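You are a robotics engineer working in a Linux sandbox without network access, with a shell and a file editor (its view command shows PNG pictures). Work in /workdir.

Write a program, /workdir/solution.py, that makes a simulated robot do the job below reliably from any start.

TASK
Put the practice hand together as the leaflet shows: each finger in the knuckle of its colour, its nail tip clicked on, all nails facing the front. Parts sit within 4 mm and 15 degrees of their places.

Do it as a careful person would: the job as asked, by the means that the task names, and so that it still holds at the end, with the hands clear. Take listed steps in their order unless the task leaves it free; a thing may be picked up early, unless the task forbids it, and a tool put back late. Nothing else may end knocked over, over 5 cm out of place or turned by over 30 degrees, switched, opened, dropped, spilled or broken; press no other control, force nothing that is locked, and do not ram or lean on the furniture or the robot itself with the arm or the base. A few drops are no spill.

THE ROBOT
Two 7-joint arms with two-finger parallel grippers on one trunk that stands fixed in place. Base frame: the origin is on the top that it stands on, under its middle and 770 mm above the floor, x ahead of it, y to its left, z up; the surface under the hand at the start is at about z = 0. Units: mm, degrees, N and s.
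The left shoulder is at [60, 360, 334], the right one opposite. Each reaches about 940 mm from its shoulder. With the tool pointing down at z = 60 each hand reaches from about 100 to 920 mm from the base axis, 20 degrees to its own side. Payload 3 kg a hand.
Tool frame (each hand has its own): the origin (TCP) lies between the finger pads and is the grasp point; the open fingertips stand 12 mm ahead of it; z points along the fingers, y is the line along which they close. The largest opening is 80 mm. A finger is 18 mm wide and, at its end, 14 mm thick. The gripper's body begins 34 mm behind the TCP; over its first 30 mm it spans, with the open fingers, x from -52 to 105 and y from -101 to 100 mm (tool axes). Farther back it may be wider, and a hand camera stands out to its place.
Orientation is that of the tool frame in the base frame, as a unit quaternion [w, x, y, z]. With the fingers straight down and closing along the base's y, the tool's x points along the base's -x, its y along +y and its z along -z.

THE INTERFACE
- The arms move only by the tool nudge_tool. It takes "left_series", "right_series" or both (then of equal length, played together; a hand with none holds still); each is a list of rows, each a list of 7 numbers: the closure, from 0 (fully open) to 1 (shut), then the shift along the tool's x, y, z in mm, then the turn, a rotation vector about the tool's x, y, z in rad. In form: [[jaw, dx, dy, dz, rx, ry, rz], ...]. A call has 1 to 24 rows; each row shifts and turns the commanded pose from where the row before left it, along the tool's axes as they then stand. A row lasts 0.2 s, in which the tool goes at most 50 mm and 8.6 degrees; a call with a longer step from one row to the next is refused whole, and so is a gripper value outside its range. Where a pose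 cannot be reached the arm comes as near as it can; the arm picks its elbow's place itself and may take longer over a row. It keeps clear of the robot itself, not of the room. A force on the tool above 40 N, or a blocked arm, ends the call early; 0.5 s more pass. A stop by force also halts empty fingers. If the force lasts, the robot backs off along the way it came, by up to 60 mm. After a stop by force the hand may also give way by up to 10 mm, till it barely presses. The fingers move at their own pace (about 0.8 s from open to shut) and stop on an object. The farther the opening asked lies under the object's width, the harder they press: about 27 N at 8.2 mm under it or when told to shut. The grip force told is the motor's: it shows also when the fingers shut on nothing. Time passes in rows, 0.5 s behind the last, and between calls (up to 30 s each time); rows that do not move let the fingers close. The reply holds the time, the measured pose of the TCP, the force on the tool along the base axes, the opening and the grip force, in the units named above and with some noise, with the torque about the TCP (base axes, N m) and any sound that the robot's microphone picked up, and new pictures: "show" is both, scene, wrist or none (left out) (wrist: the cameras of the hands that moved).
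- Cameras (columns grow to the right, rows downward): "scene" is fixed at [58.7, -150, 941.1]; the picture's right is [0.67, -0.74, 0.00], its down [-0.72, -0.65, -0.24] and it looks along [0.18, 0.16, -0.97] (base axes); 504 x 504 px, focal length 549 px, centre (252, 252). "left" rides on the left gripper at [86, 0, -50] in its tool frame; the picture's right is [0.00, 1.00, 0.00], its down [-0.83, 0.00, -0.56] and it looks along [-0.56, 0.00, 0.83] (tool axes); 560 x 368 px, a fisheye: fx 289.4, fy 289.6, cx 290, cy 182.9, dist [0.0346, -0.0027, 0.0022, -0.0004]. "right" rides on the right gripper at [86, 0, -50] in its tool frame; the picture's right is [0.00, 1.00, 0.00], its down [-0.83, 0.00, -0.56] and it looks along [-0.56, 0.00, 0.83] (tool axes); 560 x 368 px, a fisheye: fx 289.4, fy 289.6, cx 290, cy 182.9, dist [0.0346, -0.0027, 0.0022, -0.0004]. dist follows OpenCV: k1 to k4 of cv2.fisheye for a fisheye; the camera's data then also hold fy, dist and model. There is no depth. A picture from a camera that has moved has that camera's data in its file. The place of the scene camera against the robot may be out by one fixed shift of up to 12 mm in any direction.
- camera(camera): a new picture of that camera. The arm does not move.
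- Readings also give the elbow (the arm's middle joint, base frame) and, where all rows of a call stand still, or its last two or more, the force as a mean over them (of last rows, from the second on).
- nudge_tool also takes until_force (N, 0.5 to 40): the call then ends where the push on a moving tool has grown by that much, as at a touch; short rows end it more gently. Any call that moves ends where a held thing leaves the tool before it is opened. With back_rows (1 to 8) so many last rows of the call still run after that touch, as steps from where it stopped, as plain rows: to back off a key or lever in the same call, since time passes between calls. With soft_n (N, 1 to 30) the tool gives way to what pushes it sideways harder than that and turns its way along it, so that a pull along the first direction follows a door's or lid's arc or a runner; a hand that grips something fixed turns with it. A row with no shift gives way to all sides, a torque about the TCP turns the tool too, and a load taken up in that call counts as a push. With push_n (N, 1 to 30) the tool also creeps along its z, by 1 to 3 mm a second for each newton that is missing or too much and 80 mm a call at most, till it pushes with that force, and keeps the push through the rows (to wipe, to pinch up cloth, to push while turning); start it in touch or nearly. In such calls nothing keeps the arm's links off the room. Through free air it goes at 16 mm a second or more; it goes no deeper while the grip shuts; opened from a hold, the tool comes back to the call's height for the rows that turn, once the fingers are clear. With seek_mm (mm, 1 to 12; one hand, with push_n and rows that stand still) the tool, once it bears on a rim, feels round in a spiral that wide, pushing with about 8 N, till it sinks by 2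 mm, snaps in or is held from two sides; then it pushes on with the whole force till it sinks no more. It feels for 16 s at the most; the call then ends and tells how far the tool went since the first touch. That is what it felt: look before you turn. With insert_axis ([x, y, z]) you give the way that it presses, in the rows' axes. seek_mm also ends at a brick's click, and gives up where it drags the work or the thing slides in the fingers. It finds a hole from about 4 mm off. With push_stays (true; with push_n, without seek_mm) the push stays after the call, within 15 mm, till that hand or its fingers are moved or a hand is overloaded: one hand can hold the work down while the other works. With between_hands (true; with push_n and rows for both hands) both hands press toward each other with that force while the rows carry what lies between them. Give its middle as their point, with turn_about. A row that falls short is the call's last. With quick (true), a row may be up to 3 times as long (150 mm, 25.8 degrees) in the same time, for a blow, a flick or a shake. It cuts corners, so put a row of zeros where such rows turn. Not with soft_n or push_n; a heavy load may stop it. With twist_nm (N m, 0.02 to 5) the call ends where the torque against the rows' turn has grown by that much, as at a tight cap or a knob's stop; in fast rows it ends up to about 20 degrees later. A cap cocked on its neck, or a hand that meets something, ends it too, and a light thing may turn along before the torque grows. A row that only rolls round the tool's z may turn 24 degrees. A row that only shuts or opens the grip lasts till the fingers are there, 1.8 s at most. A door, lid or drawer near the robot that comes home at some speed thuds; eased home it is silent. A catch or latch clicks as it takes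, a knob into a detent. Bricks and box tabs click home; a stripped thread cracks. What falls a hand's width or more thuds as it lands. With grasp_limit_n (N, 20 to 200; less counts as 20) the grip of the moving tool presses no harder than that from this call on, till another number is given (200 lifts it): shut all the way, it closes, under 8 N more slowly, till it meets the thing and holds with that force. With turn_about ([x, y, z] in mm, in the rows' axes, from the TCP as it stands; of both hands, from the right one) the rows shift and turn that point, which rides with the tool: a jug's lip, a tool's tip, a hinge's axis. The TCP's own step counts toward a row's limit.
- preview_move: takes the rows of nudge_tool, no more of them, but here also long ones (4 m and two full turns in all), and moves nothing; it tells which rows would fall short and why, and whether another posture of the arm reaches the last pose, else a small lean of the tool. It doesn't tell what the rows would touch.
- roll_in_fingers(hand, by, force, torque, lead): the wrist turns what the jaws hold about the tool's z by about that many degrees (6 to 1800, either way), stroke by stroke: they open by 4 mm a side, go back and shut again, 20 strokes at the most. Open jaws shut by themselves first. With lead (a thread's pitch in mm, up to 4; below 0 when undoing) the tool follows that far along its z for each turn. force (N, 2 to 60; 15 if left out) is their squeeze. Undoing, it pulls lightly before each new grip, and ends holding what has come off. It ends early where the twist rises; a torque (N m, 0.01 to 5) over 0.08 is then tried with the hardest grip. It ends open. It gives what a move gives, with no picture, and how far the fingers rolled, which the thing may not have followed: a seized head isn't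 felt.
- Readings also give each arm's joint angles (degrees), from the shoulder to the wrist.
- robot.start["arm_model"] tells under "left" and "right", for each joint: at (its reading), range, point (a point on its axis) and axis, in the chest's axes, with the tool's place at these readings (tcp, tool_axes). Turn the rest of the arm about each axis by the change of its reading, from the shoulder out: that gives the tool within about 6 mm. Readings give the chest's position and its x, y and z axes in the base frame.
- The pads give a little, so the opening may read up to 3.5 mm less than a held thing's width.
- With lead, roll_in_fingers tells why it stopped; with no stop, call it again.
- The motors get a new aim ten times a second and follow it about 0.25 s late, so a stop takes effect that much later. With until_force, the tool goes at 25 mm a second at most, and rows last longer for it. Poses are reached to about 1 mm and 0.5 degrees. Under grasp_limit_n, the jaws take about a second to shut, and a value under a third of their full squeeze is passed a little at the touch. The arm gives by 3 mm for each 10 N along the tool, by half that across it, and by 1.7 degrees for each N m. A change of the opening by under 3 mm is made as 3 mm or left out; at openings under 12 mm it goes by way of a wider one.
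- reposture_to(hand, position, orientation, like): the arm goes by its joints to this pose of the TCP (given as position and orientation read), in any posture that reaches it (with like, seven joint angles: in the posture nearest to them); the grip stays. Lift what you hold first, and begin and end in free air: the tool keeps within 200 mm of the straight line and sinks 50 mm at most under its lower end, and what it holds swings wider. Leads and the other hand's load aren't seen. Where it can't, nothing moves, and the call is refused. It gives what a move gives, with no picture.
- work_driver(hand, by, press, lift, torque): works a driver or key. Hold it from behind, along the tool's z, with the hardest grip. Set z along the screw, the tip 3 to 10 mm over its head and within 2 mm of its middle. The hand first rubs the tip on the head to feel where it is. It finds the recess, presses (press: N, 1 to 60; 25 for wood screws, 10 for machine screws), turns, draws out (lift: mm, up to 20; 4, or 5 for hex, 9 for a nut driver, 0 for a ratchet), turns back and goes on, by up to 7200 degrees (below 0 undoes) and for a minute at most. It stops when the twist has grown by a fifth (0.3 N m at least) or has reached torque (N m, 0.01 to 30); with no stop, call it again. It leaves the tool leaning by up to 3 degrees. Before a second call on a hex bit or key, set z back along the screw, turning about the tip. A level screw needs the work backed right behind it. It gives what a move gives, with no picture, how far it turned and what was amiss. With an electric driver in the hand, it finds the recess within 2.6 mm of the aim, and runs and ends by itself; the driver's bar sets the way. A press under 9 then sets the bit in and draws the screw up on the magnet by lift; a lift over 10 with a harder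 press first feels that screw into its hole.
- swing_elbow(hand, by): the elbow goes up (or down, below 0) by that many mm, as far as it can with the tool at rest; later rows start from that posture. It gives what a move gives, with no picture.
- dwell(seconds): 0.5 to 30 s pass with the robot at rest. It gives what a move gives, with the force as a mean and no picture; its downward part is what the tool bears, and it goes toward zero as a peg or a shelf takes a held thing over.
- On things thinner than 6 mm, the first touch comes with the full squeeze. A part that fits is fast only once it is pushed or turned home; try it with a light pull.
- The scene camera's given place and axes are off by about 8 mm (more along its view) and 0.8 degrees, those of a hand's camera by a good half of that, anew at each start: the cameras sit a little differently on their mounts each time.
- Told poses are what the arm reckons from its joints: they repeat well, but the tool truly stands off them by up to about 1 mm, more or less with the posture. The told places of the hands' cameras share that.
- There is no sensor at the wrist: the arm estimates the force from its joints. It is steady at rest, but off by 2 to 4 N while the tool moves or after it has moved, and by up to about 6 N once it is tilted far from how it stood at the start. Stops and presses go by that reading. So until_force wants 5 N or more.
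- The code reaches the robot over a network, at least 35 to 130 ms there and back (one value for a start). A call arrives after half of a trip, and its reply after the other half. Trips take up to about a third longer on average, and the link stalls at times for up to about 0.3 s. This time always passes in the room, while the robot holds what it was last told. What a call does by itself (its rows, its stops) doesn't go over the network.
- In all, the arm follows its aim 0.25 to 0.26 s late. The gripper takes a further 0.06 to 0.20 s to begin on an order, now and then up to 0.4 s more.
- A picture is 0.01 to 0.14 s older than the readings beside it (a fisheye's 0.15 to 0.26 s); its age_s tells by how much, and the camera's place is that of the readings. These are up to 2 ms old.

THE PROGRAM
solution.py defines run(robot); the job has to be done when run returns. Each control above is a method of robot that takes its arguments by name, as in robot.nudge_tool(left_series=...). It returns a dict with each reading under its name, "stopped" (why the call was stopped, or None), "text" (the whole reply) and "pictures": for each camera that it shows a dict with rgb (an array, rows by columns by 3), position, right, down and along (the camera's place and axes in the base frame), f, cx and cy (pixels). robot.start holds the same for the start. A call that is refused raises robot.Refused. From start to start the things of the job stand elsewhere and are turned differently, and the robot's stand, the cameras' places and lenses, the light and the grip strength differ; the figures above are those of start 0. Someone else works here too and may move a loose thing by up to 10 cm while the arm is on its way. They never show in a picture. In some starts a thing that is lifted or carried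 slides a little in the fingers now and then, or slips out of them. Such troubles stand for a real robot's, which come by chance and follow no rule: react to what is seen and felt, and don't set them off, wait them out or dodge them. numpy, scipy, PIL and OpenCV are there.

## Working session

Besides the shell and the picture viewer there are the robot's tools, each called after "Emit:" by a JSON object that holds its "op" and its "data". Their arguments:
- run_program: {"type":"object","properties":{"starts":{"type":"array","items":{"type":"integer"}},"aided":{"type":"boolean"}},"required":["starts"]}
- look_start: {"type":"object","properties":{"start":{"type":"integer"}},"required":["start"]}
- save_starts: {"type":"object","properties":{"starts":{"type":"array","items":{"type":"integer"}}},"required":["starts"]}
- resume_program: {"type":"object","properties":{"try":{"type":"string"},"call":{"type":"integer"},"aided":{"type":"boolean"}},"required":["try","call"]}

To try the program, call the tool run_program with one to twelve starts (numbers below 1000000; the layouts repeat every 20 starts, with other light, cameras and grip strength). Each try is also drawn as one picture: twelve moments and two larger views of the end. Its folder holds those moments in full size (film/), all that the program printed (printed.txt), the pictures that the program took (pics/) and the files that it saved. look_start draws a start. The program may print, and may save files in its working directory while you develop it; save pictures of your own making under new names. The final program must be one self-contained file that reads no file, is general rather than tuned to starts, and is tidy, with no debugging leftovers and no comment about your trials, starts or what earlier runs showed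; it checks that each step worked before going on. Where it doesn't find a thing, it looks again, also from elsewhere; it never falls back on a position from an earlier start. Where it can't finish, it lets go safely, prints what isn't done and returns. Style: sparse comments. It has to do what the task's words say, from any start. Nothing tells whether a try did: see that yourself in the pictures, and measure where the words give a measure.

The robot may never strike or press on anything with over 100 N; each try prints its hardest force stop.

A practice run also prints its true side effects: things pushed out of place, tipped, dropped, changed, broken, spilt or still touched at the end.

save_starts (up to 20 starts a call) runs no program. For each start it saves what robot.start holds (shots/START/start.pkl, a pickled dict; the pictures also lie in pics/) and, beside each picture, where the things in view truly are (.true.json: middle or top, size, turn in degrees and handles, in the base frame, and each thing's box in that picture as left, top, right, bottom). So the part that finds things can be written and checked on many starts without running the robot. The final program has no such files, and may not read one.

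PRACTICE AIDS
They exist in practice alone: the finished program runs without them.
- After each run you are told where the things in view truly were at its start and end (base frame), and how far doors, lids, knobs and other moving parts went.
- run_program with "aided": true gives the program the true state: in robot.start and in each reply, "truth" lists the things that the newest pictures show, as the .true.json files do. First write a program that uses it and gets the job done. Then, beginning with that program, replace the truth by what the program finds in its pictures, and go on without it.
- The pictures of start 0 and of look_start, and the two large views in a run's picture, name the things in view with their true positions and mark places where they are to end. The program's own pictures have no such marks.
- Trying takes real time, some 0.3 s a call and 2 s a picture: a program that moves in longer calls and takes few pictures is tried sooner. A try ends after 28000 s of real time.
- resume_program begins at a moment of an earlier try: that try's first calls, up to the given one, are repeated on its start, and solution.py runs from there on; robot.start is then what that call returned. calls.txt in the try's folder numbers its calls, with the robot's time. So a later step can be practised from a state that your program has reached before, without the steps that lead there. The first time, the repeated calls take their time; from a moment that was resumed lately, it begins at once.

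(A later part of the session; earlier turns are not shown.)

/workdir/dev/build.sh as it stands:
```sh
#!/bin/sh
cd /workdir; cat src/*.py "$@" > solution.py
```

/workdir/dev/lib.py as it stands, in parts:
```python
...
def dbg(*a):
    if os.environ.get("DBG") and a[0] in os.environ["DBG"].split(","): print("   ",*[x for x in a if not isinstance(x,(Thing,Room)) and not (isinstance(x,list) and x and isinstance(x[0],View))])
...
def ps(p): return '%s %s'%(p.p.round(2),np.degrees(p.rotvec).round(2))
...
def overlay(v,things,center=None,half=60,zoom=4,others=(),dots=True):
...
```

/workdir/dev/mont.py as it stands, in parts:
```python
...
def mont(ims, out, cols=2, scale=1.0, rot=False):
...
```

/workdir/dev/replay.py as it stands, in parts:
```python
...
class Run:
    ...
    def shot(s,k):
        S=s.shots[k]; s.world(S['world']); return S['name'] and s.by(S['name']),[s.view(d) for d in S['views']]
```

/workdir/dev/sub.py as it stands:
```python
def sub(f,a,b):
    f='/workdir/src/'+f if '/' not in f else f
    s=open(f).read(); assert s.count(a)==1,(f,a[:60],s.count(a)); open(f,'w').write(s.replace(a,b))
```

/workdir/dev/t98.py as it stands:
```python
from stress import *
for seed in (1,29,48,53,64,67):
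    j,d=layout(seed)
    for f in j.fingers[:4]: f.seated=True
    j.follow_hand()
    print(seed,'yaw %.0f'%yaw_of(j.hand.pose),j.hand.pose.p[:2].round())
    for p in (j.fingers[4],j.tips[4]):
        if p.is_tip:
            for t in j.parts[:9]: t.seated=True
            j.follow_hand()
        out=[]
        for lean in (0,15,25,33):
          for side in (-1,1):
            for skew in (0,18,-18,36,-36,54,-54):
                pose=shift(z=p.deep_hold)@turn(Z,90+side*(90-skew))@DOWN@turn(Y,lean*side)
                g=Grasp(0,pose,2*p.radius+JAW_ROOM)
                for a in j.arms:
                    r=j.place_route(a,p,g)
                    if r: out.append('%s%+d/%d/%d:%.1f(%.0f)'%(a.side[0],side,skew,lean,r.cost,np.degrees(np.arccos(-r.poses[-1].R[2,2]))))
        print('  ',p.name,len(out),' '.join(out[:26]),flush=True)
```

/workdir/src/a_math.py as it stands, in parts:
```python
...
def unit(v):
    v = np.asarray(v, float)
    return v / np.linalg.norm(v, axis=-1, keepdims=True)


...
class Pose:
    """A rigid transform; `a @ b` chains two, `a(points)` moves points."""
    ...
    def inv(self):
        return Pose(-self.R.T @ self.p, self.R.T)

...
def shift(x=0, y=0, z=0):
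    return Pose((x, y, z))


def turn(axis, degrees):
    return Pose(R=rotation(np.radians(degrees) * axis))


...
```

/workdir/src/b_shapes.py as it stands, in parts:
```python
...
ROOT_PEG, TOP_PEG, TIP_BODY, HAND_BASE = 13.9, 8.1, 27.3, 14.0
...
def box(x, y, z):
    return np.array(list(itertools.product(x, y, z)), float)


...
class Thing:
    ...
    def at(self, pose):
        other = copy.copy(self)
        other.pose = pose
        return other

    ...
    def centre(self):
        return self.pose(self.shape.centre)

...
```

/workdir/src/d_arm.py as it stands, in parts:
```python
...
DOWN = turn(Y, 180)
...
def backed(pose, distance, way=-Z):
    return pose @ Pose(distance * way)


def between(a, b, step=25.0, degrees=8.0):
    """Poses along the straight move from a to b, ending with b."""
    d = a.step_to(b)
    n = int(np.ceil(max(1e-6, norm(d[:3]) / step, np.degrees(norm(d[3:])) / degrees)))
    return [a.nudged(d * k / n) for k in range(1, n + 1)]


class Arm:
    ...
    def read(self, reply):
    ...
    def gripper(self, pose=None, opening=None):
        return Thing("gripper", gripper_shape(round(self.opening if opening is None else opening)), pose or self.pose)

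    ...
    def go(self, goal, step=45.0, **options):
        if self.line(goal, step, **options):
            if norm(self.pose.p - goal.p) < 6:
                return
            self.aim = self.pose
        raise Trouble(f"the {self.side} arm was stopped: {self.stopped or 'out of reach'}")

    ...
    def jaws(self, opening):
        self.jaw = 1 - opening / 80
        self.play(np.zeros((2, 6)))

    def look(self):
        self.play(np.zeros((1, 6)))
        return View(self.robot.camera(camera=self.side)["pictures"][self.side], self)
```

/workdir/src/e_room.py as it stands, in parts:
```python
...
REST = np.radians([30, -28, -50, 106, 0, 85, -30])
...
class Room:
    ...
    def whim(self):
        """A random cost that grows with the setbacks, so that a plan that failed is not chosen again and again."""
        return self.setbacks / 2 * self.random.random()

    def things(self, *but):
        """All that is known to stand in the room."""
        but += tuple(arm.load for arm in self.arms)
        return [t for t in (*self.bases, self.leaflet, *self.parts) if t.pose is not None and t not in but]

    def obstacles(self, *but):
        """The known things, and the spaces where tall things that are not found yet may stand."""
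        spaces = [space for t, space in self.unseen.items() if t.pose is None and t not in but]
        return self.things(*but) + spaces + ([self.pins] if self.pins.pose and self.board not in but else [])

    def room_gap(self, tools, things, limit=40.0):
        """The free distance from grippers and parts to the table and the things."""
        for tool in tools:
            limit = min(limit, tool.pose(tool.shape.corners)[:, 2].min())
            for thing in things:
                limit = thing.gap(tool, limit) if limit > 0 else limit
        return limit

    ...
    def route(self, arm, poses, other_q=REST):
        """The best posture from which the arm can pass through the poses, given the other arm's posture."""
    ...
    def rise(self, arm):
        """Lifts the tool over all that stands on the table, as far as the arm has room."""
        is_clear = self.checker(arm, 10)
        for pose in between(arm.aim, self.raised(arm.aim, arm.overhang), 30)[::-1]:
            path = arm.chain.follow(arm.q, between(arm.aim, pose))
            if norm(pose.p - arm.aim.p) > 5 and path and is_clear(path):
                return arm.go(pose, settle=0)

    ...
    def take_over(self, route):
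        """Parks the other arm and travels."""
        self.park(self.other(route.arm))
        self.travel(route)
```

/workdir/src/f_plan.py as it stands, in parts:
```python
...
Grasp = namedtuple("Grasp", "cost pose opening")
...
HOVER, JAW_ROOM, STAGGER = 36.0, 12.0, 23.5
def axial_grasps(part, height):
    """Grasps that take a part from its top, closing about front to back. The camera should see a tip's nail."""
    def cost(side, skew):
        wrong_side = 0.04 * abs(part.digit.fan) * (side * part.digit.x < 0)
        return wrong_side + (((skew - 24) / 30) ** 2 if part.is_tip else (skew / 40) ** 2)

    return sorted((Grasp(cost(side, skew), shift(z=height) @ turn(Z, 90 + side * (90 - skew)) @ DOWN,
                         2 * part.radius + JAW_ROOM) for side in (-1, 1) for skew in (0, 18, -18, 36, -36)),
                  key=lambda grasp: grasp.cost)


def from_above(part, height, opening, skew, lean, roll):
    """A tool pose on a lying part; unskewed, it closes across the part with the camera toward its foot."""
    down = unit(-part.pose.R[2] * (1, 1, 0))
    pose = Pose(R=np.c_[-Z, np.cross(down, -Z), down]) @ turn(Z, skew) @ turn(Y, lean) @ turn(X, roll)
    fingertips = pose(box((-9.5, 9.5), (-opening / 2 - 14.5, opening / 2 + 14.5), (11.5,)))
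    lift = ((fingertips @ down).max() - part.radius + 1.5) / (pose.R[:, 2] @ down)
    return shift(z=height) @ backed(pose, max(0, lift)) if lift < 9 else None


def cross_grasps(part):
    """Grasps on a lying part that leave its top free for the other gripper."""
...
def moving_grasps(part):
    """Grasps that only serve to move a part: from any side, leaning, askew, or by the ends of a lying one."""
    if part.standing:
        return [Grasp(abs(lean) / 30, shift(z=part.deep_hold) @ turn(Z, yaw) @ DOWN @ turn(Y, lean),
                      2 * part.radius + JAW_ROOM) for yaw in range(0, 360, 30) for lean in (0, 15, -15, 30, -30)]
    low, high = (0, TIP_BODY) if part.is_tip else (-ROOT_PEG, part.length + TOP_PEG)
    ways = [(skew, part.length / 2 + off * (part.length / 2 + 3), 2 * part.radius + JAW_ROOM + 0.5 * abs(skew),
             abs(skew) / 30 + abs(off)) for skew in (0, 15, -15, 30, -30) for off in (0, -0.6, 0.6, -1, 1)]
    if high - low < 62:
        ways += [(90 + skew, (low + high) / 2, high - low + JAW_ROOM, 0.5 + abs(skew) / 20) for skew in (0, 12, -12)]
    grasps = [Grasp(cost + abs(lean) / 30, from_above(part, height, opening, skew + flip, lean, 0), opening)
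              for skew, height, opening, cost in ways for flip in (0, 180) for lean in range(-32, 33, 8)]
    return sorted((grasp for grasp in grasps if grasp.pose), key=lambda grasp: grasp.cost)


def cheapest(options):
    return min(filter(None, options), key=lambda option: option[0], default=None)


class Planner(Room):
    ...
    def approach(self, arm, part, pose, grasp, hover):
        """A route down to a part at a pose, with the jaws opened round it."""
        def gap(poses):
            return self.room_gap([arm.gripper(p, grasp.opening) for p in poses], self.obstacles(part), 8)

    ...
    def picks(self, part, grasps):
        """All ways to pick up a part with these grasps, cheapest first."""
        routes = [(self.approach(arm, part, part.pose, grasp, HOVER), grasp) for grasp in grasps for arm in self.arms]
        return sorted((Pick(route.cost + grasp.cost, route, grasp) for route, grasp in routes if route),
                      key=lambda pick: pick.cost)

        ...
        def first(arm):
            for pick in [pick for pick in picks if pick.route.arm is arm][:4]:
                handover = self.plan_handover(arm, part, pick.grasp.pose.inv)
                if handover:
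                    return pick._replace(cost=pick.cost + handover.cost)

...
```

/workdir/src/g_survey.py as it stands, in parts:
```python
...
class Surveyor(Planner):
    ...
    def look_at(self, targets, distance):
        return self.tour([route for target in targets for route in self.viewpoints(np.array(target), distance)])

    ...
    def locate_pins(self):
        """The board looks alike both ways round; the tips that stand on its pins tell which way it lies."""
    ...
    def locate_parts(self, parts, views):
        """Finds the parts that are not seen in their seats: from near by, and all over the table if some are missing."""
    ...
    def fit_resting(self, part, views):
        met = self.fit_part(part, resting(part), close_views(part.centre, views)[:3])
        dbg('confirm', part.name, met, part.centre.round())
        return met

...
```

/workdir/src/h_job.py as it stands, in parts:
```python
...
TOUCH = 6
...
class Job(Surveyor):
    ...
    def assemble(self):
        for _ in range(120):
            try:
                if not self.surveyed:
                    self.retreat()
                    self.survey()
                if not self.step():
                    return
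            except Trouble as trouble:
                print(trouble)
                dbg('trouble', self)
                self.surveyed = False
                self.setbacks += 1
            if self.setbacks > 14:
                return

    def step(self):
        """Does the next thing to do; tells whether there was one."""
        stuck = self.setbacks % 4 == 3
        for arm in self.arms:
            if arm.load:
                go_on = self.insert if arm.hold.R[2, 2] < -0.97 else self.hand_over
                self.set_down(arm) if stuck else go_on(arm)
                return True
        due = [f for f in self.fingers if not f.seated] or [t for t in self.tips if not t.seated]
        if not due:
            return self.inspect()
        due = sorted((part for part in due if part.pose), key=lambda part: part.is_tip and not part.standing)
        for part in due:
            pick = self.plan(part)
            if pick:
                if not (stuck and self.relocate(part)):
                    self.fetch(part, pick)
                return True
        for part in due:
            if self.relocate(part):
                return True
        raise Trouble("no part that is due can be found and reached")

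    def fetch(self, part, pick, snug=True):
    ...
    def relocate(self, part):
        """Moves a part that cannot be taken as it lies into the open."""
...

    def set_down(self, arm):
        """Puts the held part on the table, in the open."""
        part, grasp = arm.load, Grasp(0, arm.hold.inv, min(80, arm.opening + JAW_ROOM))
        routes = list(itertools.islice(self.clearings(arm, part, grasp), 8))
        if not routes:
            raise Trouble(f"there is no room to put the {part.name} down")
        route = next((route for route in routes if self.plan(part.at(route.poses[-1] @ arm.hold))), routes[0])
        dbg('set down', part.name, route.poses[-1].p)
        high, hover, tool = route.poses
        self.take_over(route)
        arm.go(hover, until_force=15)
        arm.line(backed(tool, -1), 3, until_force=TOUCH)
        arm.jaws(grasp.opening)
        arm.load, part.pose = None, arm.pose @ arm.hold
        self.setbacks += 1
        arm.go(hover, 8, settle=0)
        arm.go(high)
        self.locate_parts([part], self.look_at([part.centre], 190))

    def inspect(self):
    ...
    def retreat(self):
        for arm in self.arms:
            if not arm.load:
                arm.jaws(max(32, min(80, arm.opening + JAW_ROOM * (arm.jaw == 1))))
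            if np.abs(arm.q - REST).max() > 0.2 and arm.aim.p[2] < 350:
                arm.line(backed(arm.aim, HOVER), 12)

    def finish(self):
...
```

```bash
cd /workdir/dev; sed -i 's/turn(Y,lean\*side)/turn(Y,-lean*side)/' t98.py; time python3 t98.py
```

```text
1 yaw 14 [231.  18.]
   thumb finger 15 l-1/36/15:2.1(22) r-1/36/15:1.6(22) l+1/18/15:1.3(19) l+1/-18/15:1.8(19) r+1/-18/15:2.0(19) l+1/36/15:1.9(22) l+1/-36/15:1.8(22) r+1/-36/15:1.7(22) r-1/36/25:2.0(19) l+1/18/25:1.9(12) r+1/18/25:2.3(12) l+1/-18/25:2.0(12) r+1/-18/25:2.1(12) l+1/36/25:2.4(19) r+1/-36/25:2.0(19)
   thumb nail tip 6 r+1/-18/15:3.0(19) l+1/36/15:2.1(22) l+1/54/15:2.5(27) l+1/-18/25:2.3(12) r+1/-18/25:3.0(12) l+1/36/25:1.9(19)
29 yaw 7 [234.   0.]
   thumb finger 16 l-1/36/15:1.8(22) r-1/36/15:1.5(22) l+1/18/15:1.3(19) r+1/18/15:1.6(19) l+1/-18/15:1.8(19) r+1/-18/15:1.6(19) l+1/36/15:1.9(22) l+1/-36/15:1.8(22) r+1/-36/15:1.6(22) r-1/36/25:1.9(19) l+1/18/25:1.9(12) r+1/18/25:2.1(12) l+1/-18/25:2.1(12) r+1/-18/25:2.0(12) l+1/36/25:2.4(19) r+1/-36/25:1.9(19)
   thumb nail tip 10 r-1/-54/15:3.8(27) r+1/-18/15:2.9(19) l+1/36/15:2.1(22) l+1/-36/15:1.9(22) l+1/54/15:2.5(27) r+1/54/15:3.6(27) l+1/-18/25:2.2(12) r+1/-18/25:1.9(12) l+1/36/25:1.9(19) r+1/-36/25:2.2(19)
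48 yaw 5 [271.   7.]
   thumb finger 20 l-1/36/15:1.9(22) r-1/36/15:1.1(22) l-1/-36/15:1.4(22) l+1/18/15:1.3(19) r+1/18/15:1.7(19) l+1/-18/15:1.6(19) r+1/-18/15:1.4(19) l+1/36/15:1.0(22) l+1/-36/15:1.8(22) r+1/-36/15:1.1(22) l-1/36/25:3.6(19) r-1/36/25:1.8(19) l-1/-36/25:1.7(19) l+1/18/25:2.0(12) r+1/18/25:2.1(12) l+1/-18/25:2.1(12) r+1/-18/25:2.0(12) l+1/36/25:1.7(19) l+1/-36/25:2.4(19) r+1/-36/25:1.8(19)
   thumb nail tip 19 l-1/36/15:3.3(22) r-1/36/15:0.8(22) l-1/-36/15:1.1(22) r-1/54/15:1.6(27) l-1/-54/15:1.3(27) l+1/-18/15:1.8(19) r+1/-18/15:2.4(19) l+1/36/15:0.8(22) l+1/-36/15:2.0(22) r+1/-36/15:2.2(22) l+1/54/15:1.3(27) r+1/-54/15:1.7(27) r-1/36/25:1.5(19) l-1/-36/25:1.2(19) l+1/-18/25:2.3(12) r+1/-18/25:1.8(12) l+1/36/25:1.2(19) r+1/36/25:1.7(19) r+1/-36/25:1.4(19)
53 yaw -61 [229.  16.]
   thumb finger 13 r-1/36/15:1.7(22) r-1/-36/15:1.1(22) r+1/18/15:1.0(19) r+1/-18/15:1.0(19) l+1/36/15:2.5(22) r+1/36/15:1.1(22) r+1/-36/15:0.7(22) r-1/36/25:1.7(19) r-1/-36/25:1.8(19) r+1/18/25:1.5(12) r+1/-18/25:1.7(12) r+1/36/25:1.8(19) r+1/-36/25:1.5(19)
   thumb nail tip 16 r-1/36/15:1.8(22) r-1/-36/15:1.0(22) l-1/54/15:3.5(27) r-1/54/15:0.9(27) r-1/-54/15:1.5(27) r+1/-18/15:0.9(19) l+1/36/15:2.5(22) r+1/36/15:1.0(22) r+1/-36/15:0.6(22) l+1/-54/15:3.5(27) r+1/-54/15:0.9(27) r-1/36/25:1.5(19) r-1/-36/25:1.2(19) r+1/-18/25:1.5(12) r+1/36/25:1.2(19) r+1/-36/25:1.1(19)
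64 yaw -156 [334.   2.]
   thumb finger 24 l-1/36/15:0.7(22) r-1/36/15:1.3(22) l-1/-36/15:0.9(22) r-1/-36/15:0.6(22) l+1/18/15:1.0(19) r+1/18/15:0.9(19) l+1/-18/15:1.0(19) r+1/-18/15:1.0(19) l+1/36/15:0.9(22) r+1/36/15:0.6(22) l+1/-36/15:0.7(22) r+1/-36/15:0.7(22) l-1/36/25:1.6(19) r-1/36/25:2.4(19) l-1/-36/25:1.8(19) r-1/-36/25:1.5(19) l+1/18/25:1.9(12) r+1/18/25:1.4(12) l+1/-18/25:1.4(12) r+1/-18/25:1.8(12) l+1/36/25:1.8(19) r+1/36/25:1.5(19) l+1/-36/25:1.6(19) r+1/-36/25:1.7(19)
   thumb nail tip 24 l-1/36/15:0.6(22) r-1/36/15:1.2(22) l-1/-36/15:0.9(22) r-1/-36/15:0.7(22) l-1/-54/15:1.8(27) r-1/-54/15:0.4(27) l+1/-18/15:0.9(19) r+1/-18/15:0.9(19) l+1/36/15:0.8(22) r+1/36/15:0.5(22) l+1/-36/15:0.6(22) r+1/-36/15:0.6(22) l+1/54/15:0.7(27) r+1/54/15:0.4(27) l-1/36/25:1.3(19) r-1/36/25:2.1(19) l-1/-36/25:1.2(19) r-1/-36/25:1.0(19) l+1/-18/25:1.5(12) r+1/-18/25:1.6(12) l+1/36/25:1.2(19) r+1/36/25:1.0(19) l+1/-36/25:1.2(19) r+1/-36/25:1.3(19)
67 yaw 5 [274. -27.]
   thumb finger 22 l-1/-54/0:1.7(33) l+1/0/0:3.6(33) l+1/18/0:1.1(33) l+1/-18/0:1.1(33) l+1/36/0:1.1(33) l+1/54/0:1.7(33) l-1/36/15:2.1(22) r-1/36/15:1.1(22) l+1/18/15:1.2(19) l+1/-18/15:1.3(19) r+1/-18/15:1.9(19) l+1/36/15:1.0(22) l+1/-36/15:1.2(22) r+1/-36/15:1.1(22) r-1/36/25:1.8(19) l-1/-36/25:1.7(19) l+1/18/25:1.9(12) l+1/-18/25:1.6(12) r+1/-18/25:2.2(12) l+1/36/25:1.7(19) l+1/-36/25:2.1(19) r+1/-36/25:1.9(19)
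   thumb nail tip 16 l-1/36/15:1.9(22) r-1/36/15:1.3(22) l-1/-36/15:1.3(22) l+1/-18/15:1.4(19) r+1/-18/15:1.7(19) l+1/36/15:1.3(22) l+1/-36/15:1.2(22) r+1/-36/15:1.3(22) l-1/36/25:4.1(19) r-1/36/25:1.6(19) l-1/-36/25:1.1(19) l+1/-18/25:1.9(12) r+1/-18/25:2.0(12) l+1/36/25:1.1(19) l+1/-36/25:1.8(19) r+1/-36/25:1.5(19)
real	0m27.141s
user	0m26.779s
sys	0m0.279s
```

```bash
cd /workdir/dev; cat sub.py; cat > /tmp/p.py <<'EOF'
from sub import sub
sub('e_room.py','''        but += tuple(arm.load for arm in self.arms)
        return [t for t in (*self.bases, self.leaflet, *self.parts) if t.pose is not None and t not in but]
''','''        names = [t.name for t in (*but, *(arm.load for arm in self.arms)) if t]
        return [t for t in (*self.bases, self.leaflet, *self.parts) if t.pose and t.name not in names]
''')
sub('f_plan.py','''    """Grasps that take a part from its top, closing about front to back. The camera should see a tip's nail."""
    def cost(side, skew):
        wrong_side = 0.04 * abs(part.digit.fan) * (side * part.digit.x < 0)
        return wrong_side + (((skew - 24) / 30) ** 2 if part.is_tip else (skew / 40) ** 2)

    return sorted((Grasp(cost(side, skew), shift(z=height) @ turn(Z, 90 + side * (90 - skew)) @ DOWN,
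                         2 * part.radius + JAW_ROOM) for side in (-1, 1) for skew in (0, 18, -18, 36, -36)),
                  key=lambda grasp: grasp.cost)
''','''    """Grasps that take a part from its top, closing about front to back. The camera should see a tip's nail."""
    def grasp(side, skew, lean):
        cost = ((skew - 24) / 30) ** 2 if part.is_tip else (skew / 40) ** 2
        cost += 0.04 * abs(fan) * (side * fan < 0) + abs(lean) / 10
        pose = shift(z=height) @ turn(Z, 90 + side * (90 - skew)) @ DOWN @ turn(Y, side * lean)
        return Grasp(cost, pose, 2 * part.radius + JAW_ROOM)

    fan = part.digit.fan
    leans = (0, 15 * np.sign(fan)) if abs(fan) > 20 else (0,)
    return sorted(itertools.starmap(grasp, itertools.product((-1, 1), (0, 18, -18, 36, -36), leans)),
                  key=lambda grasp: grasp.cost)
''')
sub('h_job.py','arm.hold.R[2, 2] < -0.97','arm.hold.R[2, 2] < -0.9')
EOF
PYTHONPATH=. python3 /tmp/p.py
cat > t99.py <<'EOF'
from replay import *
r=Run('038_start75'); j=r.job
p,views=r.shot(106); j.locate_pins()
for a in j.arms: a.q=REST.copy(); a.pose=a.aim=a.chain.pose(REST)
print(p.centre,p.pose.R[:,2],'nail dir',-p.pose.R[:,1])
for pk in j.picks(p,moving_grasps(p))[:12]: print('%.2f'%pk.cost,pk.route.arm.side,pk.grasp.opening,pk.grasp.pose.p,pk.grasp.pose.R[:,1],pk.route.poses[-1].R[:,2])
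ims=[overlay(v,[p],None,zoom=1.2) for v in views]
mont(ims,'/workdir/v/a.png',2)
EOF
python3 t99.py
```

```text
def sub(f,a,b):
    f='/workdir/src/'+f if '/' not in f else f
    s=open(f).read(); assert s.count(a)==1,(f,a[:60],s.count(a)); open(f,'w').write(s.replace(a,b))
[ 288.08 -122.18    7.21] [ 0.99 -0.11  0.  ] nail dir [-0.11 -0.98 -0.17]
```

View /workdir/v/a.png

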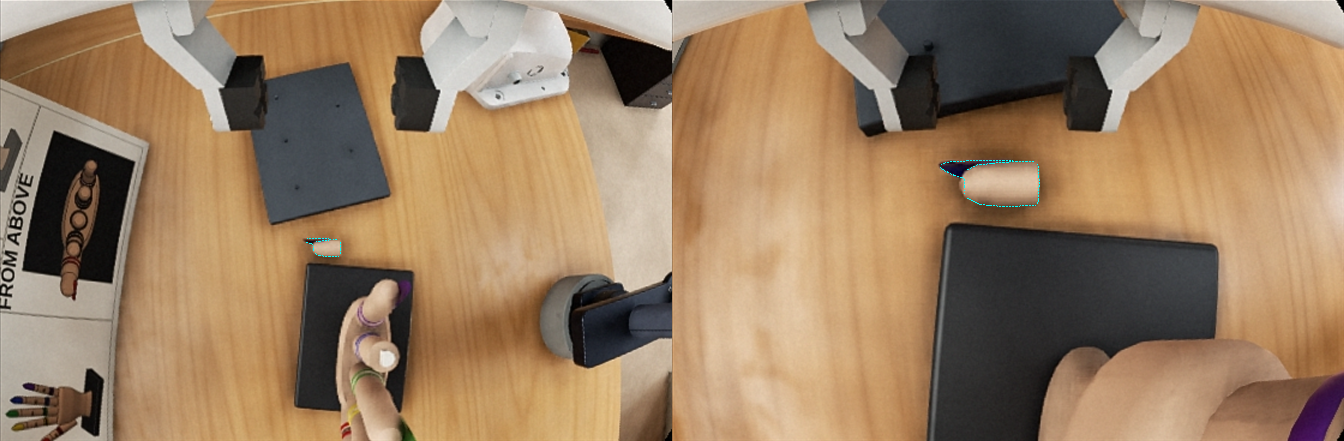

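```bash
cd /workdir/dev; cat > /tmp/p.py <<'EOF'
from sub import sub
sub('f_plan.py','''    low, high = (0, TIP_BODY) if part.is_tip else (-ROOT_PEG, part.length + TOP_PEG)
''','''    low, high = -ROOT_PEG, part.length + TOP_PEG
''')
sub('f_plan.py','''    if high - low < 62:
''','''    if high - low < 62 and not part.is_tip:
''')
sub('f_plan.py','or by the ends of a lying one.','or by the ends of a short finger.')
sub('e_room.py','''    def room_gap(self, tools''','''    def floor(self, point):
        """The height of the table or the base under a point."""
        feet = [(base.shape.pieces[0], base.pose.inv([(*point[:2], 6)])) for base in self.bases]
        return max([0] + [foot.corners[:, 2].max() for foot, below in feet if foot.gap(below)[0] < 0])

    def clearance(self, part):
        return part.pose(part.shape.corners)[:, 2].min() - self.floor(part.centre)

    def room_gap(self, tools''')
sub('g_survey.py','''        dbg('confirm', part.name''','''        if -3 < self.clearance(part) < 0:
            part.pose = shift(z=-self.clearance(part)) @ part.pose
        dbg('confirm', part.name''')
s=open('/workdir/src/f_plan.py').read()
s+='''
    def shoves(self, part):
        """Routes on which shut jaws push a lying part to where it can be gripped; short pushes at its foot first."""
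        axis = unit(part.pose.R[:, 2] * (1, 1, 0))
        options = [(distance / 50 + abs(side) / 150 + side % 90 / 45 + self.whim(), distance, side)
                   for distance in (30, 60, 100) for side in range(-135, 181, 45)]
        for _, distance, side in sorted(options):
            way = turn(Z, side)(axis)
            passed = [part.at(shift(*d * way[:2], 1.5) @ part.pose) for d in range(10, distance + 1, 10)]
            end = part.at(shift(z=-self.clearance(passed[-1])) @ passed[-1].pose)
            if self.room_gap(passed, self.obstacles(part), 1) > -1 and self.picks(end, cross_grasps(end)):
                yield from self.pushes(part, way, distance)

    def pushes(self, part, way, distance):
        """Routes that push a part some distance one way: low, or over the edge of a base behind it."""
        corners, across = part.pose(part.shape.corners), np.cross(Z, way)
        heights = [z for z in (self.floor(part.centre) + 2, 13.5, 15.5) if z < corners[:, 2].max() - 2.5]
        for yaw, lean, height in itertools.product((0, 25, -25, 45), (0, 20, -20), heights):
            for quarter, arm in itertools.product(range(0, 360, 90), self.arms):
                axes = Pose(R=np.c_[way, across, Z]) @ turn(Z, quarter + yaw) @ DOWN @ turn(Y, lean)
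                fingertips = axes(box((-9.5, 9.5), (-14.5, 14.5), (-8.5, 11.5)))
                start = Pose(way * ((corners @ way).min() - (fingertips @ way).max() - 4)
                             + across * (across @ part.centre) + Z * (height - fingertips[:, 2].min()), axes.R)
                end = shift(*(distance + 4) * way) @ start
                grippers = [arm.gripper(pose, 0) for pose in between(start, end, 15) + [backed(end, HOVER)]]
                if self.room_gap(grippers, self.obstacles(part), 1) > 0.5:
                    down = self.approach(arm, part, start, Grasp(0, Pose(), 0), HOVER)
                    route = down and self.route(arm, [*down.poses, end, backed(end, HOVER)])
                    if route:
                        yield route
'''
open('/workdir/src/f_plan.py','w').write(s)
sub('h_job.py','''        for part in due:
            if self.relocate(part):
                return True
        raise''','''        if any(map(self.relocate, due)) or any(map(self.shove, due)):
            return True
        raise''')
sub('h_job.py','''    def set_down(self, arm):''','''    def shove(self, part):
        """Pushes a lying part that cannot be gripped out of its tight spot."""
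        route = not part.standing and next(self.shoves(part), None)
        if route:
            _, hover, start, end, above = route.poses
            dbg('shove', part.name, route.arm.side, start.p, end.p, start.R[:, 2])
            self.take_over(route)
            route.arm.jaws(0)
            route.arm.go(hover, until_force=15)
            for pose in (start, end, above):
                route.arm.go(pose, 4, until_force=TOUCH + 2)
            route.arm.jaws(32)
            part.pose = shift(*end.p - start.p) @ part.pose
            self.find_again(route.arm, part)
        return bool(route)

    def find_again(self, arm, part):
        self.setbacks += 1
        self.rise(arm)
        self.locate_parts([part], self.look_at([part.centre], 190))

    def set_down(self, arm):''')
sub('h_job.py','''        self.setbacks += 1
        arm.go(hover, 8, settle=0)
        arm.go(high)
        self.locate_parts([part], self.look_at([part.centre], 190))
''','''        arm.go(hover, 8, settle=0)
        arm.go(high)
        self.find_again(arm, part)
''')
EOF
PYTHONPATH=. python3 /tmp/p.py
cat > t99.py <<'EOF'
from replay import *
r=Run('038_start75'); j=r.job
for k in (106,109,114):
    p,views=r.shot(k); j.locate_pins()
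    for a in j.arms: a.q=REST.copy(); a.pose=a.aim=a.chain.pose(REST)
    print(p.centre,p.pose.R[:,2],'nail dir',-p.pose.R[:,1],j.clearance(p),j.board.gap(p))
    p.pose=shift(z=max(0,-j.clearance(p)))@p.pose
    t=time.time()
    for pk in j.picks(p,moving_grasps(p))[:4]: print('%.2f'%pk.cost,pk.route.arm.side,pk.grasp.opening,pk.grasp.pose.p,pk.grasp.pose.R[:,1],pk.route.poses[-1].R[:,2])
    print(time.time()-t); t=time.time()
    for rt in itertools.islice(j.shoves(p),2): print(rt.arm.side,rt.poses[2].p,rt.poses[3].p,rt.poses[3].R[:,2],rt.poses[3].R[:,1],time.time()-t)
EOF
python3 t99.py
```

```text
[ 288.08 -122.18    7.21] [ 0.99 -0.11  0.  ] nail dir [-0.11 -0.98 -0.17] -1.35874478153573 23.022239685058594
0.8607051372528076
right [ 329.5  -126.73   27.56] [ 226.13 -115.37   27.56] [-0.11  0.32 -0.94] [-0.95 -0.32  0.  ] 2.9756481647491455
[ 305.27 -148.29    9.6 ] [ 1.   -0.04  0.03] nail dir [ 0.   -0.56 -0.83] 0.476400042945615 0.6424026489257812
0.6919384002685547
left [ 267.44 -146.72   27.56] [ 371.35 -151.04   27.56] [ 0.01  0.34 -0.94] [-1.    0.04  0.  ] 1.0289027690887451
right [ 267.44 -146.72   27.56] [ 371.35 -151.04   27.56] [ 0.01  0.34 -0.94] [-1.    0.04  0.  ] 1.2321996688842773
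[ 305.46 -148.44   10.13] [ 1.   -0.04  0.02] nail dir [-0.01 -0.67 -0.75] 0.9651774441897221 0.3154296875
0.6969108581542969
left [ 267.74 -146.9    27.56] [ 371.65 -151.13   27.56] [ 0.01  0.34 -0.94] [-1.    0.04  0.  ] 1.271249771118164
right [ 267.74 -146.9    27.56] [ 371.65 -151.13   27.56] [ 0.01  0.34 -0.94] [-1.    0.04  0.  ] 1.4602837562561035
```

```bash
cd /workdir/dev; cat > t99.py <<'EOF'
from replay import *
r=Run('038_start75'); j=r.job
for k in (106,):
    p,views=r.shot(k); j.locate_pins()
    for a in j.arms: a.q=REST.copy(); a.pose=a.aim=a.chain.pose(REST)
    p.pose=shift(z=max(0,-j.clearance(p)))@p.pose
    axis=unit(p.pose.R[:,2]*(1,1,0))
    for side in (0,180):
      for d in (30,60,100):
        way=turn(Z,side)(axis); end=p.at(shift(*d*way)@p.pose)
        print(side,d,len(j.picks(end,cross_grasps(end))),[(rt.arm.side,rt.poses[2].p.round(),rt.poses[2].R[:,2].round(2)) for rt in itertools.islice(j.pushes(p,way,d),2)])
    way=axis; across=np.cross(Z,way); corners=p.pose(p.shape.corners)
    for lean in (0,20,-20):
      for quarter in (90,270):
        axes = Pose(R=np.c_[way, across, Z]) @ turn(Z, quarter) @ DOWN @ turn(Y, lean)
        fingertips = axes(box((-9.5, 9.5), (-14.5, 14.5), (-8.5, 11.5)))
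        start = Pose(way * ((corners @ way).min() - (fingertips @ way).max() - 4)+ across * (across @ p.centre) + Z * (2 - fingertips[:, 2].min()), axes.R)
        for d in (0,30,60):
            g=j.arms[0].gripper(shift(*d*way)@start,0)
            print(lean,quarter,d,'%.1f'%g.pose(g.shape.corners)[:,2].min(),[(t.name,round(t.gap(g,3),1)) for t in j.obstacles(p) if t.gap(g,3)<3],[bool(j.route(a,[g.pose])) for a in j.arms])
EOF
python3 t99.py
```

```text
0 30 0 []
0 60 0 []
0 100 4 []
180 30 0 [('left', array([ 325., -126.,   28.]), array([ 0.04,  0.34, -0.94])), ('right', array([ 325., -126.,   28.]), array([ 0.04,  0.34, -0.94]))]
180 60 0 [('left', array([ 325., -126.,   28.]), array([ 0.04,  0.34, -0.94])), ('right', array([ 325., -126.,   28.]), array([ 0.04,  0.34, -0.94]))]
180 100 3 [('right', array([ 330., -127.,   28.]), array([-0.11,  0.32, -0.94]))]
0 90 0 2.0 [('practice hand', -5.6)] [False, False]
0 90 30 2.0 [('practice hand', 1.9)] [False, False]
0 90 60 2.0 [] [False, False]
0 270 0 2.0 [('practice hand', -16.4), ('little finger', -5.6)] [False, False]
0 270 30 2.0 [('practice hand', -6.1)] [False, False]
0 270 60 2.0 [] [False, False]
20 90 0 2.0 [('practice hand', -13.1), ('little finger', -9.2)] [False, False]
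20 90 30 2.0 [('practice hand', -11.5), ('little finger', -9.2)] [False, False]
20 90 60 2.0 [('practice hand', -11.5), ('little finger', -9.2)] [False, False]
20 270 0 2.0 [('practice hand', -14.7), ('ring finger', -2.6), ('little finger', -14.8)] [True, True]
20 270 30 2.0 [('practice hand', 0.3)] [False, True]
20 270 60 2.0 [('practice hand', 2.1)] [False, True]
-20 90 0 2.0 [] [False, True]
-20 90 30 2.0 [('practice hand', 2.5)] [False, True]
-20 90 60 2.0 [('practice hand', 2.1)] [False, True]
-20 270 0 2.0 [('practice hand', -13.9), ('little finger', -9.2)] [False, False]
-20 270 30 2.0 [('practice hand', -11.5), ('little finger', -9.2)] [False, False]
-20 270 60 2.0 [('practice hand', -11.5), ('little finger', -9.2)] [False, False]
```

```bash
cd /workdir; grep -E "seated#|fit#106" runs/038_start75/log.txt | tail -3 | cut -c1-100; sed -n '462,466p' runs/038_start75/calls.txt | cut -c1-200
```

```text
c405 t613 r697 seated#91 little nail tip
c462 t696 r790 seated#105 thumb nail tip
c473 t723 r808 fit#106 ring nail tip 0.73 [ 1.   -0.86  0.09 -0.63 -0.02 -1.23]
462 696.2 s camera
463 697.4 s nudge_tool
464 702.4 s reposture_to
465 705.0 s reposture_to
466 706.8 s reposture_to
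```

```bash
cd /workdir; cat > dev/e29.py <<'EOF'
FROM = ('038_start75', 105)
def ends(part, share, high):
    nail = -part.pose.R[:, 1] * (1, 1, 0) * part.radius * share
    out = []
    for flip in (90, 270):
        for lean in range(-32, 33, 8):
            pose = from_above(part, high / 2, high + 12, flip, lean, 0)
            if pose: out.append(Grasp(abs(lean) / 30, shift(*nail @ part.pose.R) @ pose, high + 12))
    return out
def SETUP(job):
    job.surveyed = True; job.locate_pins()
    def work():
        part = job.tips[1]
        job.rise(job.arms[1]); job.rise(job.arms[0])
        for share, high in [(0.45, 38.2)] * 5 + [(0, 38.2)] * 2:
            try:
                picks = job.picks(part, ends(part, share, high))
                dbg('try', share, high, len(picks), part.centre, -part.pose.R[:, 1])
                pick = picks[0] if job.setbacks == 0 else picks[job.random.integers(len(picks))]
                arm = pick.route.arm
                if job.fetch(part, pick, snug=False):
                    dbg('held', part, [arm.look()], arm.opening)
                    job.set_down(arm)
            except Trouble as t:
                dbg('trouble', job); job.retreat(); job.rise(arm); job.locate_parts([part], job.look_at([(300, -100, 0)], 260))
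            job.setbacks = 1
    job.work = work
EOF
sh dev/build.sh dev/dbg.py dev/e29.py
```

```text
(no output)
```

Emit:
{"op": "resume_program", "data": {"try": "038_start75", "call": 462}}

```text
start 75: the program ran to its end; ended at 1197 s after 237 calls; force stops 0; side effects: none; picture: runs/039_start75/film.png
truly, at the start (base frame, mm): practice hand middle [266.0, -24.0, 66.0], turned -101.0 degrees; practice thumb middle [319.0, 289.0, 29.0], turned -84.0 degrees; practice index finger middle [309.0, 179.0, 40.0], turned -116.0 degrees; practice middle finger middle [252.0, 268.0, 45.0], turned -88.0 degrees; practice ring finger middle [314.0, 234.0, 42.0], turned -71.0 degrees; practice little finger middle [246.0, 213.0, 34.0], turned -106.0 degrees; red nail tip middle [241.0, -198.0, 21.0], turned -123.0 degrees; yellow nail tip middle [314.0, -240.0, 31.0], turned -73.0 degrees; green nail tip middle [253.0, -276.0, 31.0], turned -61.0 degrees; blue nail tip middle [288.0, -122.0, 8.0], turned 90.0 degrees; purple nail tip middle [338.0, -302.0, 20.0], turned 41.0 degrees; practice hand leaflet middle [620.0, -84.0, 133.0], turned -103.0 degrees; hair roller middle [350.0, -754.0, 133.0], turned -180.0 degrees; nail tip board middle [285.0, -244.0, 9.0], turned -83.0 degrees; hair roller middle [300.0, -754.0, 133.0], turned -180.0 degrees
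truly, at the end (base frame, mm): practice hand middle [266.0, -24.0, 66.0], turned -101.0 degrees; practice thumb middle [280.0, 45.0, 98.0], turned -102.0 degrees; practice index finger middle [274.0, 14.0, 147.0], turned -101.0 degrees; practice middle finger middle [268.0, -13.0, 156.0], turned -103.0 degrees; practice ring finger middle [263.0, -40.0, 150.0], turned -101.0 degrees; practice little finger middle [257.0, -65.0, 133.0], turned -104.0 degrees; red nail tip middle [283.0, 65.0, 125.0], turned -104.0 degrees; yellow nail tip middle [274.0, 19.0, 192.0], turned -100.0 degrees; green nail tip middle [268.0, -13.0, 206.0], turned -102.0 degrees; blue nail tip middle [435.0, 145.0, 9.0], turned 0.0 degrees; purple nail tip middle [255.0, -75.0, 170.0], turned -112.0 degrees; finger block middle [284.0, 237.0, 10.0], turned -96.0 degrees; practice hand leaflet middle [620.0, -84.0, 133.0], turned -103.0 degrees; nail tip board middle [285.0, -244.0, 9.0], turned -83.0 degrees
```

```bash
cd /workdir; grep -E " try | grip |held|set down|trouble|!" runs/039_start75/log.txt | sed 's/  */ /g' | cut -c1-170
```

```text
c1 t698 r390 try 0.45 38.20 4 [ 288.04 -121.72 8.3 ] [-0.12 -0.97 -0.19]
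c15 t726 r406 grip 20.50 [-0.01 -0.36 -0.35] [-0.2 -0.8 0.8]
c19 t730 r410 held#1 ring nail tip 37.00
c19 t730 r412 set down ring nail tip [441.9 152.43 18.53]
c35 t771 r439 try 0.45 38.20 24 [439. 150.95 8.72] [0.72 0.65 0.24]
c47 t796 r454 grip 20.50 [-0.3 -0.1 0.08] [-1.5 -2.2 0.8]
c51 t800 r458 held#3 ring nail tip 37.20
c51 t800 r462 set down ring nail tip [436.99 149.9 14.61]
c70 t849 r498 try 0.45 38.20 24 [436.9 149.72 8.77] [-0.99 0. -0.15]
c81 t870 r507 grip 20.40 [-0.07 -0.16 0.4 ] [-1.5 -1.8 1.1]
c85 t875 r511 held#5 ring nail tip 37.10
c85 t875 r517 set down ring nail tip [437.6 147.84 16.78]
c99 t910 r538 try 0.45 38.20 22 [434.57 145.48 9.61] [-0.1 -0.12 -0.99]
c112 t940 r551 grip 10.50 [0.3 0.22 1.66] [-0.6 0.4 4.4]
c116 t944 r555 held#7 ring nail tip 27.20
c116 t944 r558 set down ring nail tip [439.32 149.52 15.97]
c129 t974 r576 try 0.45 38.20 23 [443.75 148.03 9.12] [-0.12 -0.16 -0.98]
c142 t1000 r590 grip 9.90 [-0.56 -0.14 0.03] [-2.5 0.3 2.6]
c146 t1004 r594 held#9 ring nail tip 26.60
c146 t1004 r598 set down ring nail tip [439.85 149.81 18.16]
c163 t1048 r625 try 0 38.20 27 [438.68 144.29 9.16] [-0.35 0.33 -0.88]
c175 t1077 r637 trouble#11 the left arm was stopped: stopped in row 10 (left hand): the force on the tool changed by as much as was asked; the commanded pose now lies on 
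c204 t1124 r664 try 0 38.20 27 [438.39 144.28 9.09] [-0.35 0.34 -0.88]
c215 t1147 r673 grip 9.90 [-0.26 -0.41 1.22] [-1.2 -1.5 3.6]
c219 t1151 r677 held#13 ring nail tip 26.50
c219 t1151 r680 set down ring nail tip [440.43 149.6 16.75]
```

```bash
cd /workdir/dev; cat > /tmp/p.py <<'EOF'
from sub import sub
s=open('/workdir/src/f_plan.py').read()
a=s.index('def from_above'); b=s.index('def cheapest')
s=s[:a]+'''def from_above(part, height, opening, skew, lean, roll=0, aside=0):
    """A tool pose on a lying part; unskewed, it closes across the part with the camera toward its foot."""
    down = -part.pose.R[2]
    across = unit(np.cross(Z, down))
    pose = Pose(height * Z + aside * across[1] * across, np.c_[np.cross(across, down), across, down])
    pose = pose @ turn(Z, skew) @ turn(Y, lean) @ turn(X, roll)
    fingertips = pose(box((-9.5, 9.5), (-opening / 2 - 14.5, opening / 2 + 14.5), (11.5,)))
    lift = ((fingertips @ down).max() - (part.shape.corners @ down).max() + 2) / (pose.R[:, 2] @ down)
    return backed(pose, max(0, lift)) if lift < 9 else None


def cross_grasps(part):
    """Grasps on a lying part that leave its top free for the other gripper."""
    opening = 2 * part.radius + JAW_ROOM
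    ways = [(0, -12, 0), (0, 0, 0.3), (0, -22, 0.3), (180, 12, 0.3), (180, 22, 0.5)]
    grasps = [Grasp(cost + abs(roll) / 15, from_above(part, part.top_hold - STAGGER - abs(lean) / 10, opening,
                                                      skew, lean, roll), opening)
              for skew, lean, cost in ways for roll in (0, 6, -6)]
    return [grasp for grasp in grasps if grasp.pose]


def moving_grasps(part):
    """Grasps that only serve to move a part: from any side, leaning, askew, or by the ends of a short one."""
    if part.standing:
        return [Grasp(abs(lean) / 30, shift(z=part.deep_hold) @ turn(Z, yaw) @ DOWN @ turn(Y, lean),
                      2 * part.radius + JAW_ROOM) for yaw in range(0, 360, 30) for lean in (0, 15, -15, 30, -30)]
    ways = [(skew, part.length / 2 + off * (part.length / 2 + 3), 0, 2 * part.radius + JAW_ROOM + 0.5 * abs(skew),
             abs(skew) / 30 + abs(off)) for skew in (0, 15, -15, 30, -30) for off in (0, -0.6, 0.6, -1, 1)]
    ends, toward_nail = part.shape.corners[:, 2], -0.45 * part.radius * part.is_tip
    if np.ptp(ends) < 62:
        ways += [(90 + skew, part.shape.centre[2], toward_nail, np.ptp(ends) + JAW_ROOM, 0.5 + abs(skew) / 20)
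                 for skew in (0, 12, -12)]
    grasps = [Grasp(cost + abs(lean) / 30, from_above(part, height, opening, skew + flip, lean, aside=aside), opening)
              for skew, height, aside, opening, cost in ways for flip in (0, 180) for lean in range(-32, 33, 8)]
    return sorted((grasp for grasp in grasps if grasp.pose), key=lambda grasp: grasp.cost)


'''+s[b:]
open('/workdir/src/f_plan.py','w').write(s)
sub('f_plan.py','''        heights = [z for z in (self.floor(part.centre) + 2, 13.5, 15.5) if z < corners[:, 2].max() - 2.5]
        for yaw, lean, height in itertools.product((0, 25, -25, 45), (0, 20, -20), heights):
''','''        heights = [self.floor(part.centre) + 2]
        if abs(way @ part.pose.R[:, 2]) < 0.8:
            heights += [z for z in (13.5, 15.5) if heights[0] < z < corners[:, 2].max() - 2]
        for height, yaw, lean in itertools.product(heights, (0, 25, -25, 45), (0, 15, -15, 30, -30)):
''')
sub('f_plan.py','low, or over the edge of a base behind it','low, or sideways from over the edge of a base')
sub('f_plan.py','for distance in (30, 60, 100) for side','for distance in (20, 40, 70, 100) for side')
EOF
PYTHONPATH=. python3 /tmp/p.py
cat > t99.py <<'EOF'
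from replay import *
r=Run('038_start75'); j=r.job
for k in (106,109,114):
    p,views=r.shot(k); j.locate_pins()
    for a in j.arms: a.q=REST.copy(); a.pose=a.aim=a.chain.pose(REST)
    print(p.centre,p.pose.R[:,2],'nail dir',-p.pose.R[:,1],j.clearance(p),j.board.gap(p))
    p.pose=shift(z=max(0,-j.clearance(p)))@p.pose
    g=cross_grasps(p)[3]; print(ps(p.pose@g.pose),(p.pose@g.pose).R[:,0])
    t=time.time()
    for pk in j.picks(p,moving_grasps(p))[:4]: print('%.2f'%pk.cost,pk.route.arm.side,pk.grasp.opening,pk.grasp.pose.p,pk.grasp.pose.R[:,1],pk.route.poses[-1].R[:,2])
    print(time.time()-t); t=time.time()
    for rt in itertools.islice(j.shoves(p),2): print(rt.arm.side,rt.poses[2].p,rt.poses[3].p,rt.poses[3].R[:,2],rt.poses[3].R[:,1],time.time()-t)
EOF
python3 t99.py
```

```text
[ 288.08 -122.18    7.21] [ 0.99 -0.11  0.  ] nail dir [-0.11 -0.98 -0.17] -1.35874478153573 23.022239685058594
[ 270.03 -120.72   16.45] [  9.81 179.16   9.39] [-0.99  0.11 -0.  ]
3.08 left 50.2 [-8.87 -5.7  19.11] [ 0. -0.  1.] [ 0.04  0.4  -0.91]
3.53 left 50.2 [-8.87 -5.7  19.11] [-0.  0. -1.] [ 0.04  0.4  -0.91]
3.79 left 50.2 [-8.86 -5.63 19.83] [-0.04 -0.2  -0.98] [-0.04  0.4  -0.91]
4.14 right 50.2 [-8.87 -5.7  19.11] [-0.  0. -1.] [ 0.04  0.4  -0.91]
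3.1523237228393555
[ 305.27 -148.29    9.6 ] [ 1.   -0.04  0.03] nail dir [ 0.   -0.56 -0.83] 0.476400042945615 0.6424026489257812
[ 287.16 -148.18   16.93] [  3.73 179.59   9.41] [-1.    0.04 -0.  ]
0.8378479480743408
[ 305.46 -148.44   10.13] [ 1.   -0.04  0.02] nail dir [-0.01 -0.67 -0.75] 0.9651774441897221 0.3154296875
[ 287.35 -148.28   17.42] [  3.65 179.59   9.41] [-1.    0.04 -0.  ]
0.8126366138458252
```

```bash
cd /workdir/dev; cat > /tmp/p.py <<'EOF'
from sub import sub
sub('f_plan.py','''            if self.room_gap(passed, self.obstacles(part), 1) > -1 and self.picks(end, cross_grasps(end)):
                yield from self.pushes(part, way, distance)
''','''            route = self.room_gap(passed, self.obstacles(part), 1) > -1 and next(self.pushes(part, way, distance), None)
            if route and len(self.picks(end, moving_grasps(end))) > 2:
                yield route
''')
sub('f_plan.py','''            for quarter, arm in itertools.product(range(0, 360, 90), self.arms):
''','''            for aside, quarter, arm in itertools.product((0, 5, -5), range(0, 360, 90), self.arms):
''')
sub('f_plan.py','''                             + across * (across @ part.centre) + Z * (height - fingertips[:, 2].min()), axes.R)
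''','''                             + across * (across @ part.centre + aside) + Z * (height - fingertips[:, 2].min()), axes.R)
''')
EOF
PYTHONPATH=. python3 /tmp/p.py; python3 t99.py
```

```text
[ 288.08 -122.18    7.21] [ 0.99 -0.11  0.  ] nail dir [-0.11 -0.98 -0.17] -1.35874478153573 23.022239685058594
[ 270.03 -120.72   16.45] [  9.81 179.16   9.39] [-0.99  0.11 -0.  ]
3.08 left 50.2 [-8.87 -5.7  19.11] [ 0. -0.  1.] [ 0.04  0.4  -0.91]
3.53 left 50.2 [-8.87 -5.7  19.11] [-0.  0. -1.] [ 0.04  0.4  -0.91]
3.79 left 50.2 [-8.86 -5.63 19.83] [-0.04 -0.2  -0.98] [-0.04  0.4  -0.91]
4.14 right 50.2 [-8.87 -5.7  19.11] [-0.  0. -1.] [ 0.04  0.4  -0.91]
3.39730167388916
left [ 245.88 -122.57   16.71] [ 269.73 -125.19   16.71] [ 0.47  0.16 -0.87] [ 0.32 -0.95  0.  ] 3.9947009086608887
left [ 247.23 -122.72   16.71] [ 290.96 -127.52   16.71] [-0.43  0.26 -0.87] [0.52 0.85 0.  ] 8.981884241104126
[ 305.27 -148.29    9.6 ] [ 1.   -0.04  0.03] nail dir [ 0.   -0.56 -0.83] 0.476400042945615 0.6424026489257812
[ 287.16 -148.18   16.93] [  3.73 179.59   9.41] [-1.    0.04 -0.  ]
0.8386180400848389
left [ 267.44 -146.72   16.71] [ 291.42 -147.72   16.71] [ 0.02  0.5  -0.87] [ 1.   -0.04  0.  ] 2.907630205154419
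left [ 267.44 -146.72   16.71] [ 311.4  -148.55   16.71] [ 0.02  0.5  -0.87] [ 1.   -0.04  0.  ] 11.971107721328735
[ 305.46 -148.44   10.13] [ 1.   -0.04  0.02] nail dir [-0.01 -0.67 -0.75] 0.9651774441897221 0.3154296875
[ 287.35 -148.28   17.42] [  3.65 179.59   9.41] [-1.    0.04 -0.  ]
0.8633072376251221
left [ 267.74 -146.9    16.71] [ 291.72 -147.88   16.71] [ 0.02  0.5  -0.87] [ 1.   -0.04  0.  ] 2.901132822036743
left [ 267.74 -146.9    16.71] [ 311.7  -148.69   16.71] [ 0.02  0.5  -0.87] [ 1.   -0.04  0.  ] 12.366522073745728
```

```bash
cd /workdir; grep -E "survey#" runs/038_start75/log.txt | cut -c1-60; sed -n '651,652p' runs/038_start75/calls.txt | cut -c1-200; cat > dev/e30.py <<'EOF'
FROM = ('038_start75', 111)
def SETUP(job):
    job.surveyed = True; job.locate_pins()
    job.work = lambda: (job.assemble(), job.finish())
EOF
sh dev/build.sh dev/dbg.py dev/e30.py
```

```text
c81 t157 r156 survey#0 
c565 t886 r933 survey#108 
c651 t1034 r1046 survey#111 
c727 t1158 r1139 survey#113 
c810 t1304 r1246 survey#116 
651 1033.9 s camera
652 1039.1 s nudge_tool
```

Emit:
{"op": "resume_program", "data": {"try": "038_start75", "call": 651}}

```text
start 75: the program ran to its end; ended at 1279 s after 128 calls; force stops 0; side effects: none; picture: runs/040_start75/film.png
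truly, at the start (base frame, mm): practice hand middle [266.0, -24.0, 66.0], turned -101.0 degrees; practice thumb middle [319.0, 289.0, 29.0], turned -84.0 degrees; practice index finger middle [309.0, 179.0, 40.0], turned -116.0 degrees; practice middle finger middle [252.0, 268.0, 45.0], turned -88.0 degrees; practice ring finger middle [314.0, 234.0, 42.0], turned -71.0 degrees; practice little finger middle [246.0, 213.0, 34.0], turned -106.0 degrees; red nail tip middle [241.0, -198.0, 21.0], turned -123.0 degrees; yellow nail tip middle [314.0, -240.0, 31.0], turned -73.0 degrees; green nail tip middle [253.0, -276.0, 31.0], turned -61.0 degrees; blue nail tip middle [288.0, -122.0, 8.0], turned 90.0 degrees; purple nail tip middle [338.0, -302.0, 20.0], turned 41.0 degrees; practice hand leaflet middle [620.0, -84.0, 133.0], turned -103.0 degrees; hair roller middle [350.0, -754.0, 133.0], turned -180.0 degrees; nail tip board middle [285.0, -244.0, 9.0], turned -83.0 degrees; hair roller middle [300.0, -754.0, 133.0], turned -180.0 degrees
truly, at the end (base frame, mm): practice hand middle [266.0, -24.0, 66.0], turned -101.0 degrees; practice thumb middle [280.0, 45.0, 98.0], turned -102.0 degrees; practice index finger middle [274.0, 14.0, 147.0], turned -101.0 degrees; practice middle finger middle [268.0, -13.0, 156.0], turned -103.0 degrees; practice ring finger middle [262.0, -40.0, 150.0], turned -101.0 degrees; practice little finger middle [257.0, -65.0, 133.0], turned -104.0 degrees; red nail tip middle [283.0, 65.0, 125.0], turned -104.0 degrees; yellow nail tip middle [274.0, 19.0, 192.0], turned -100.0 degrees; green nail tip middle [268.0, -13.0, 206.0], turned -102.0 degrees; blue nail tip middle [261.0, -44.0, 197.0], turned -100.0 degrees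; purple nail tip middle [255.0, -74.0, 170.0], turned -112.0 degrees
the practice hand is complete
```

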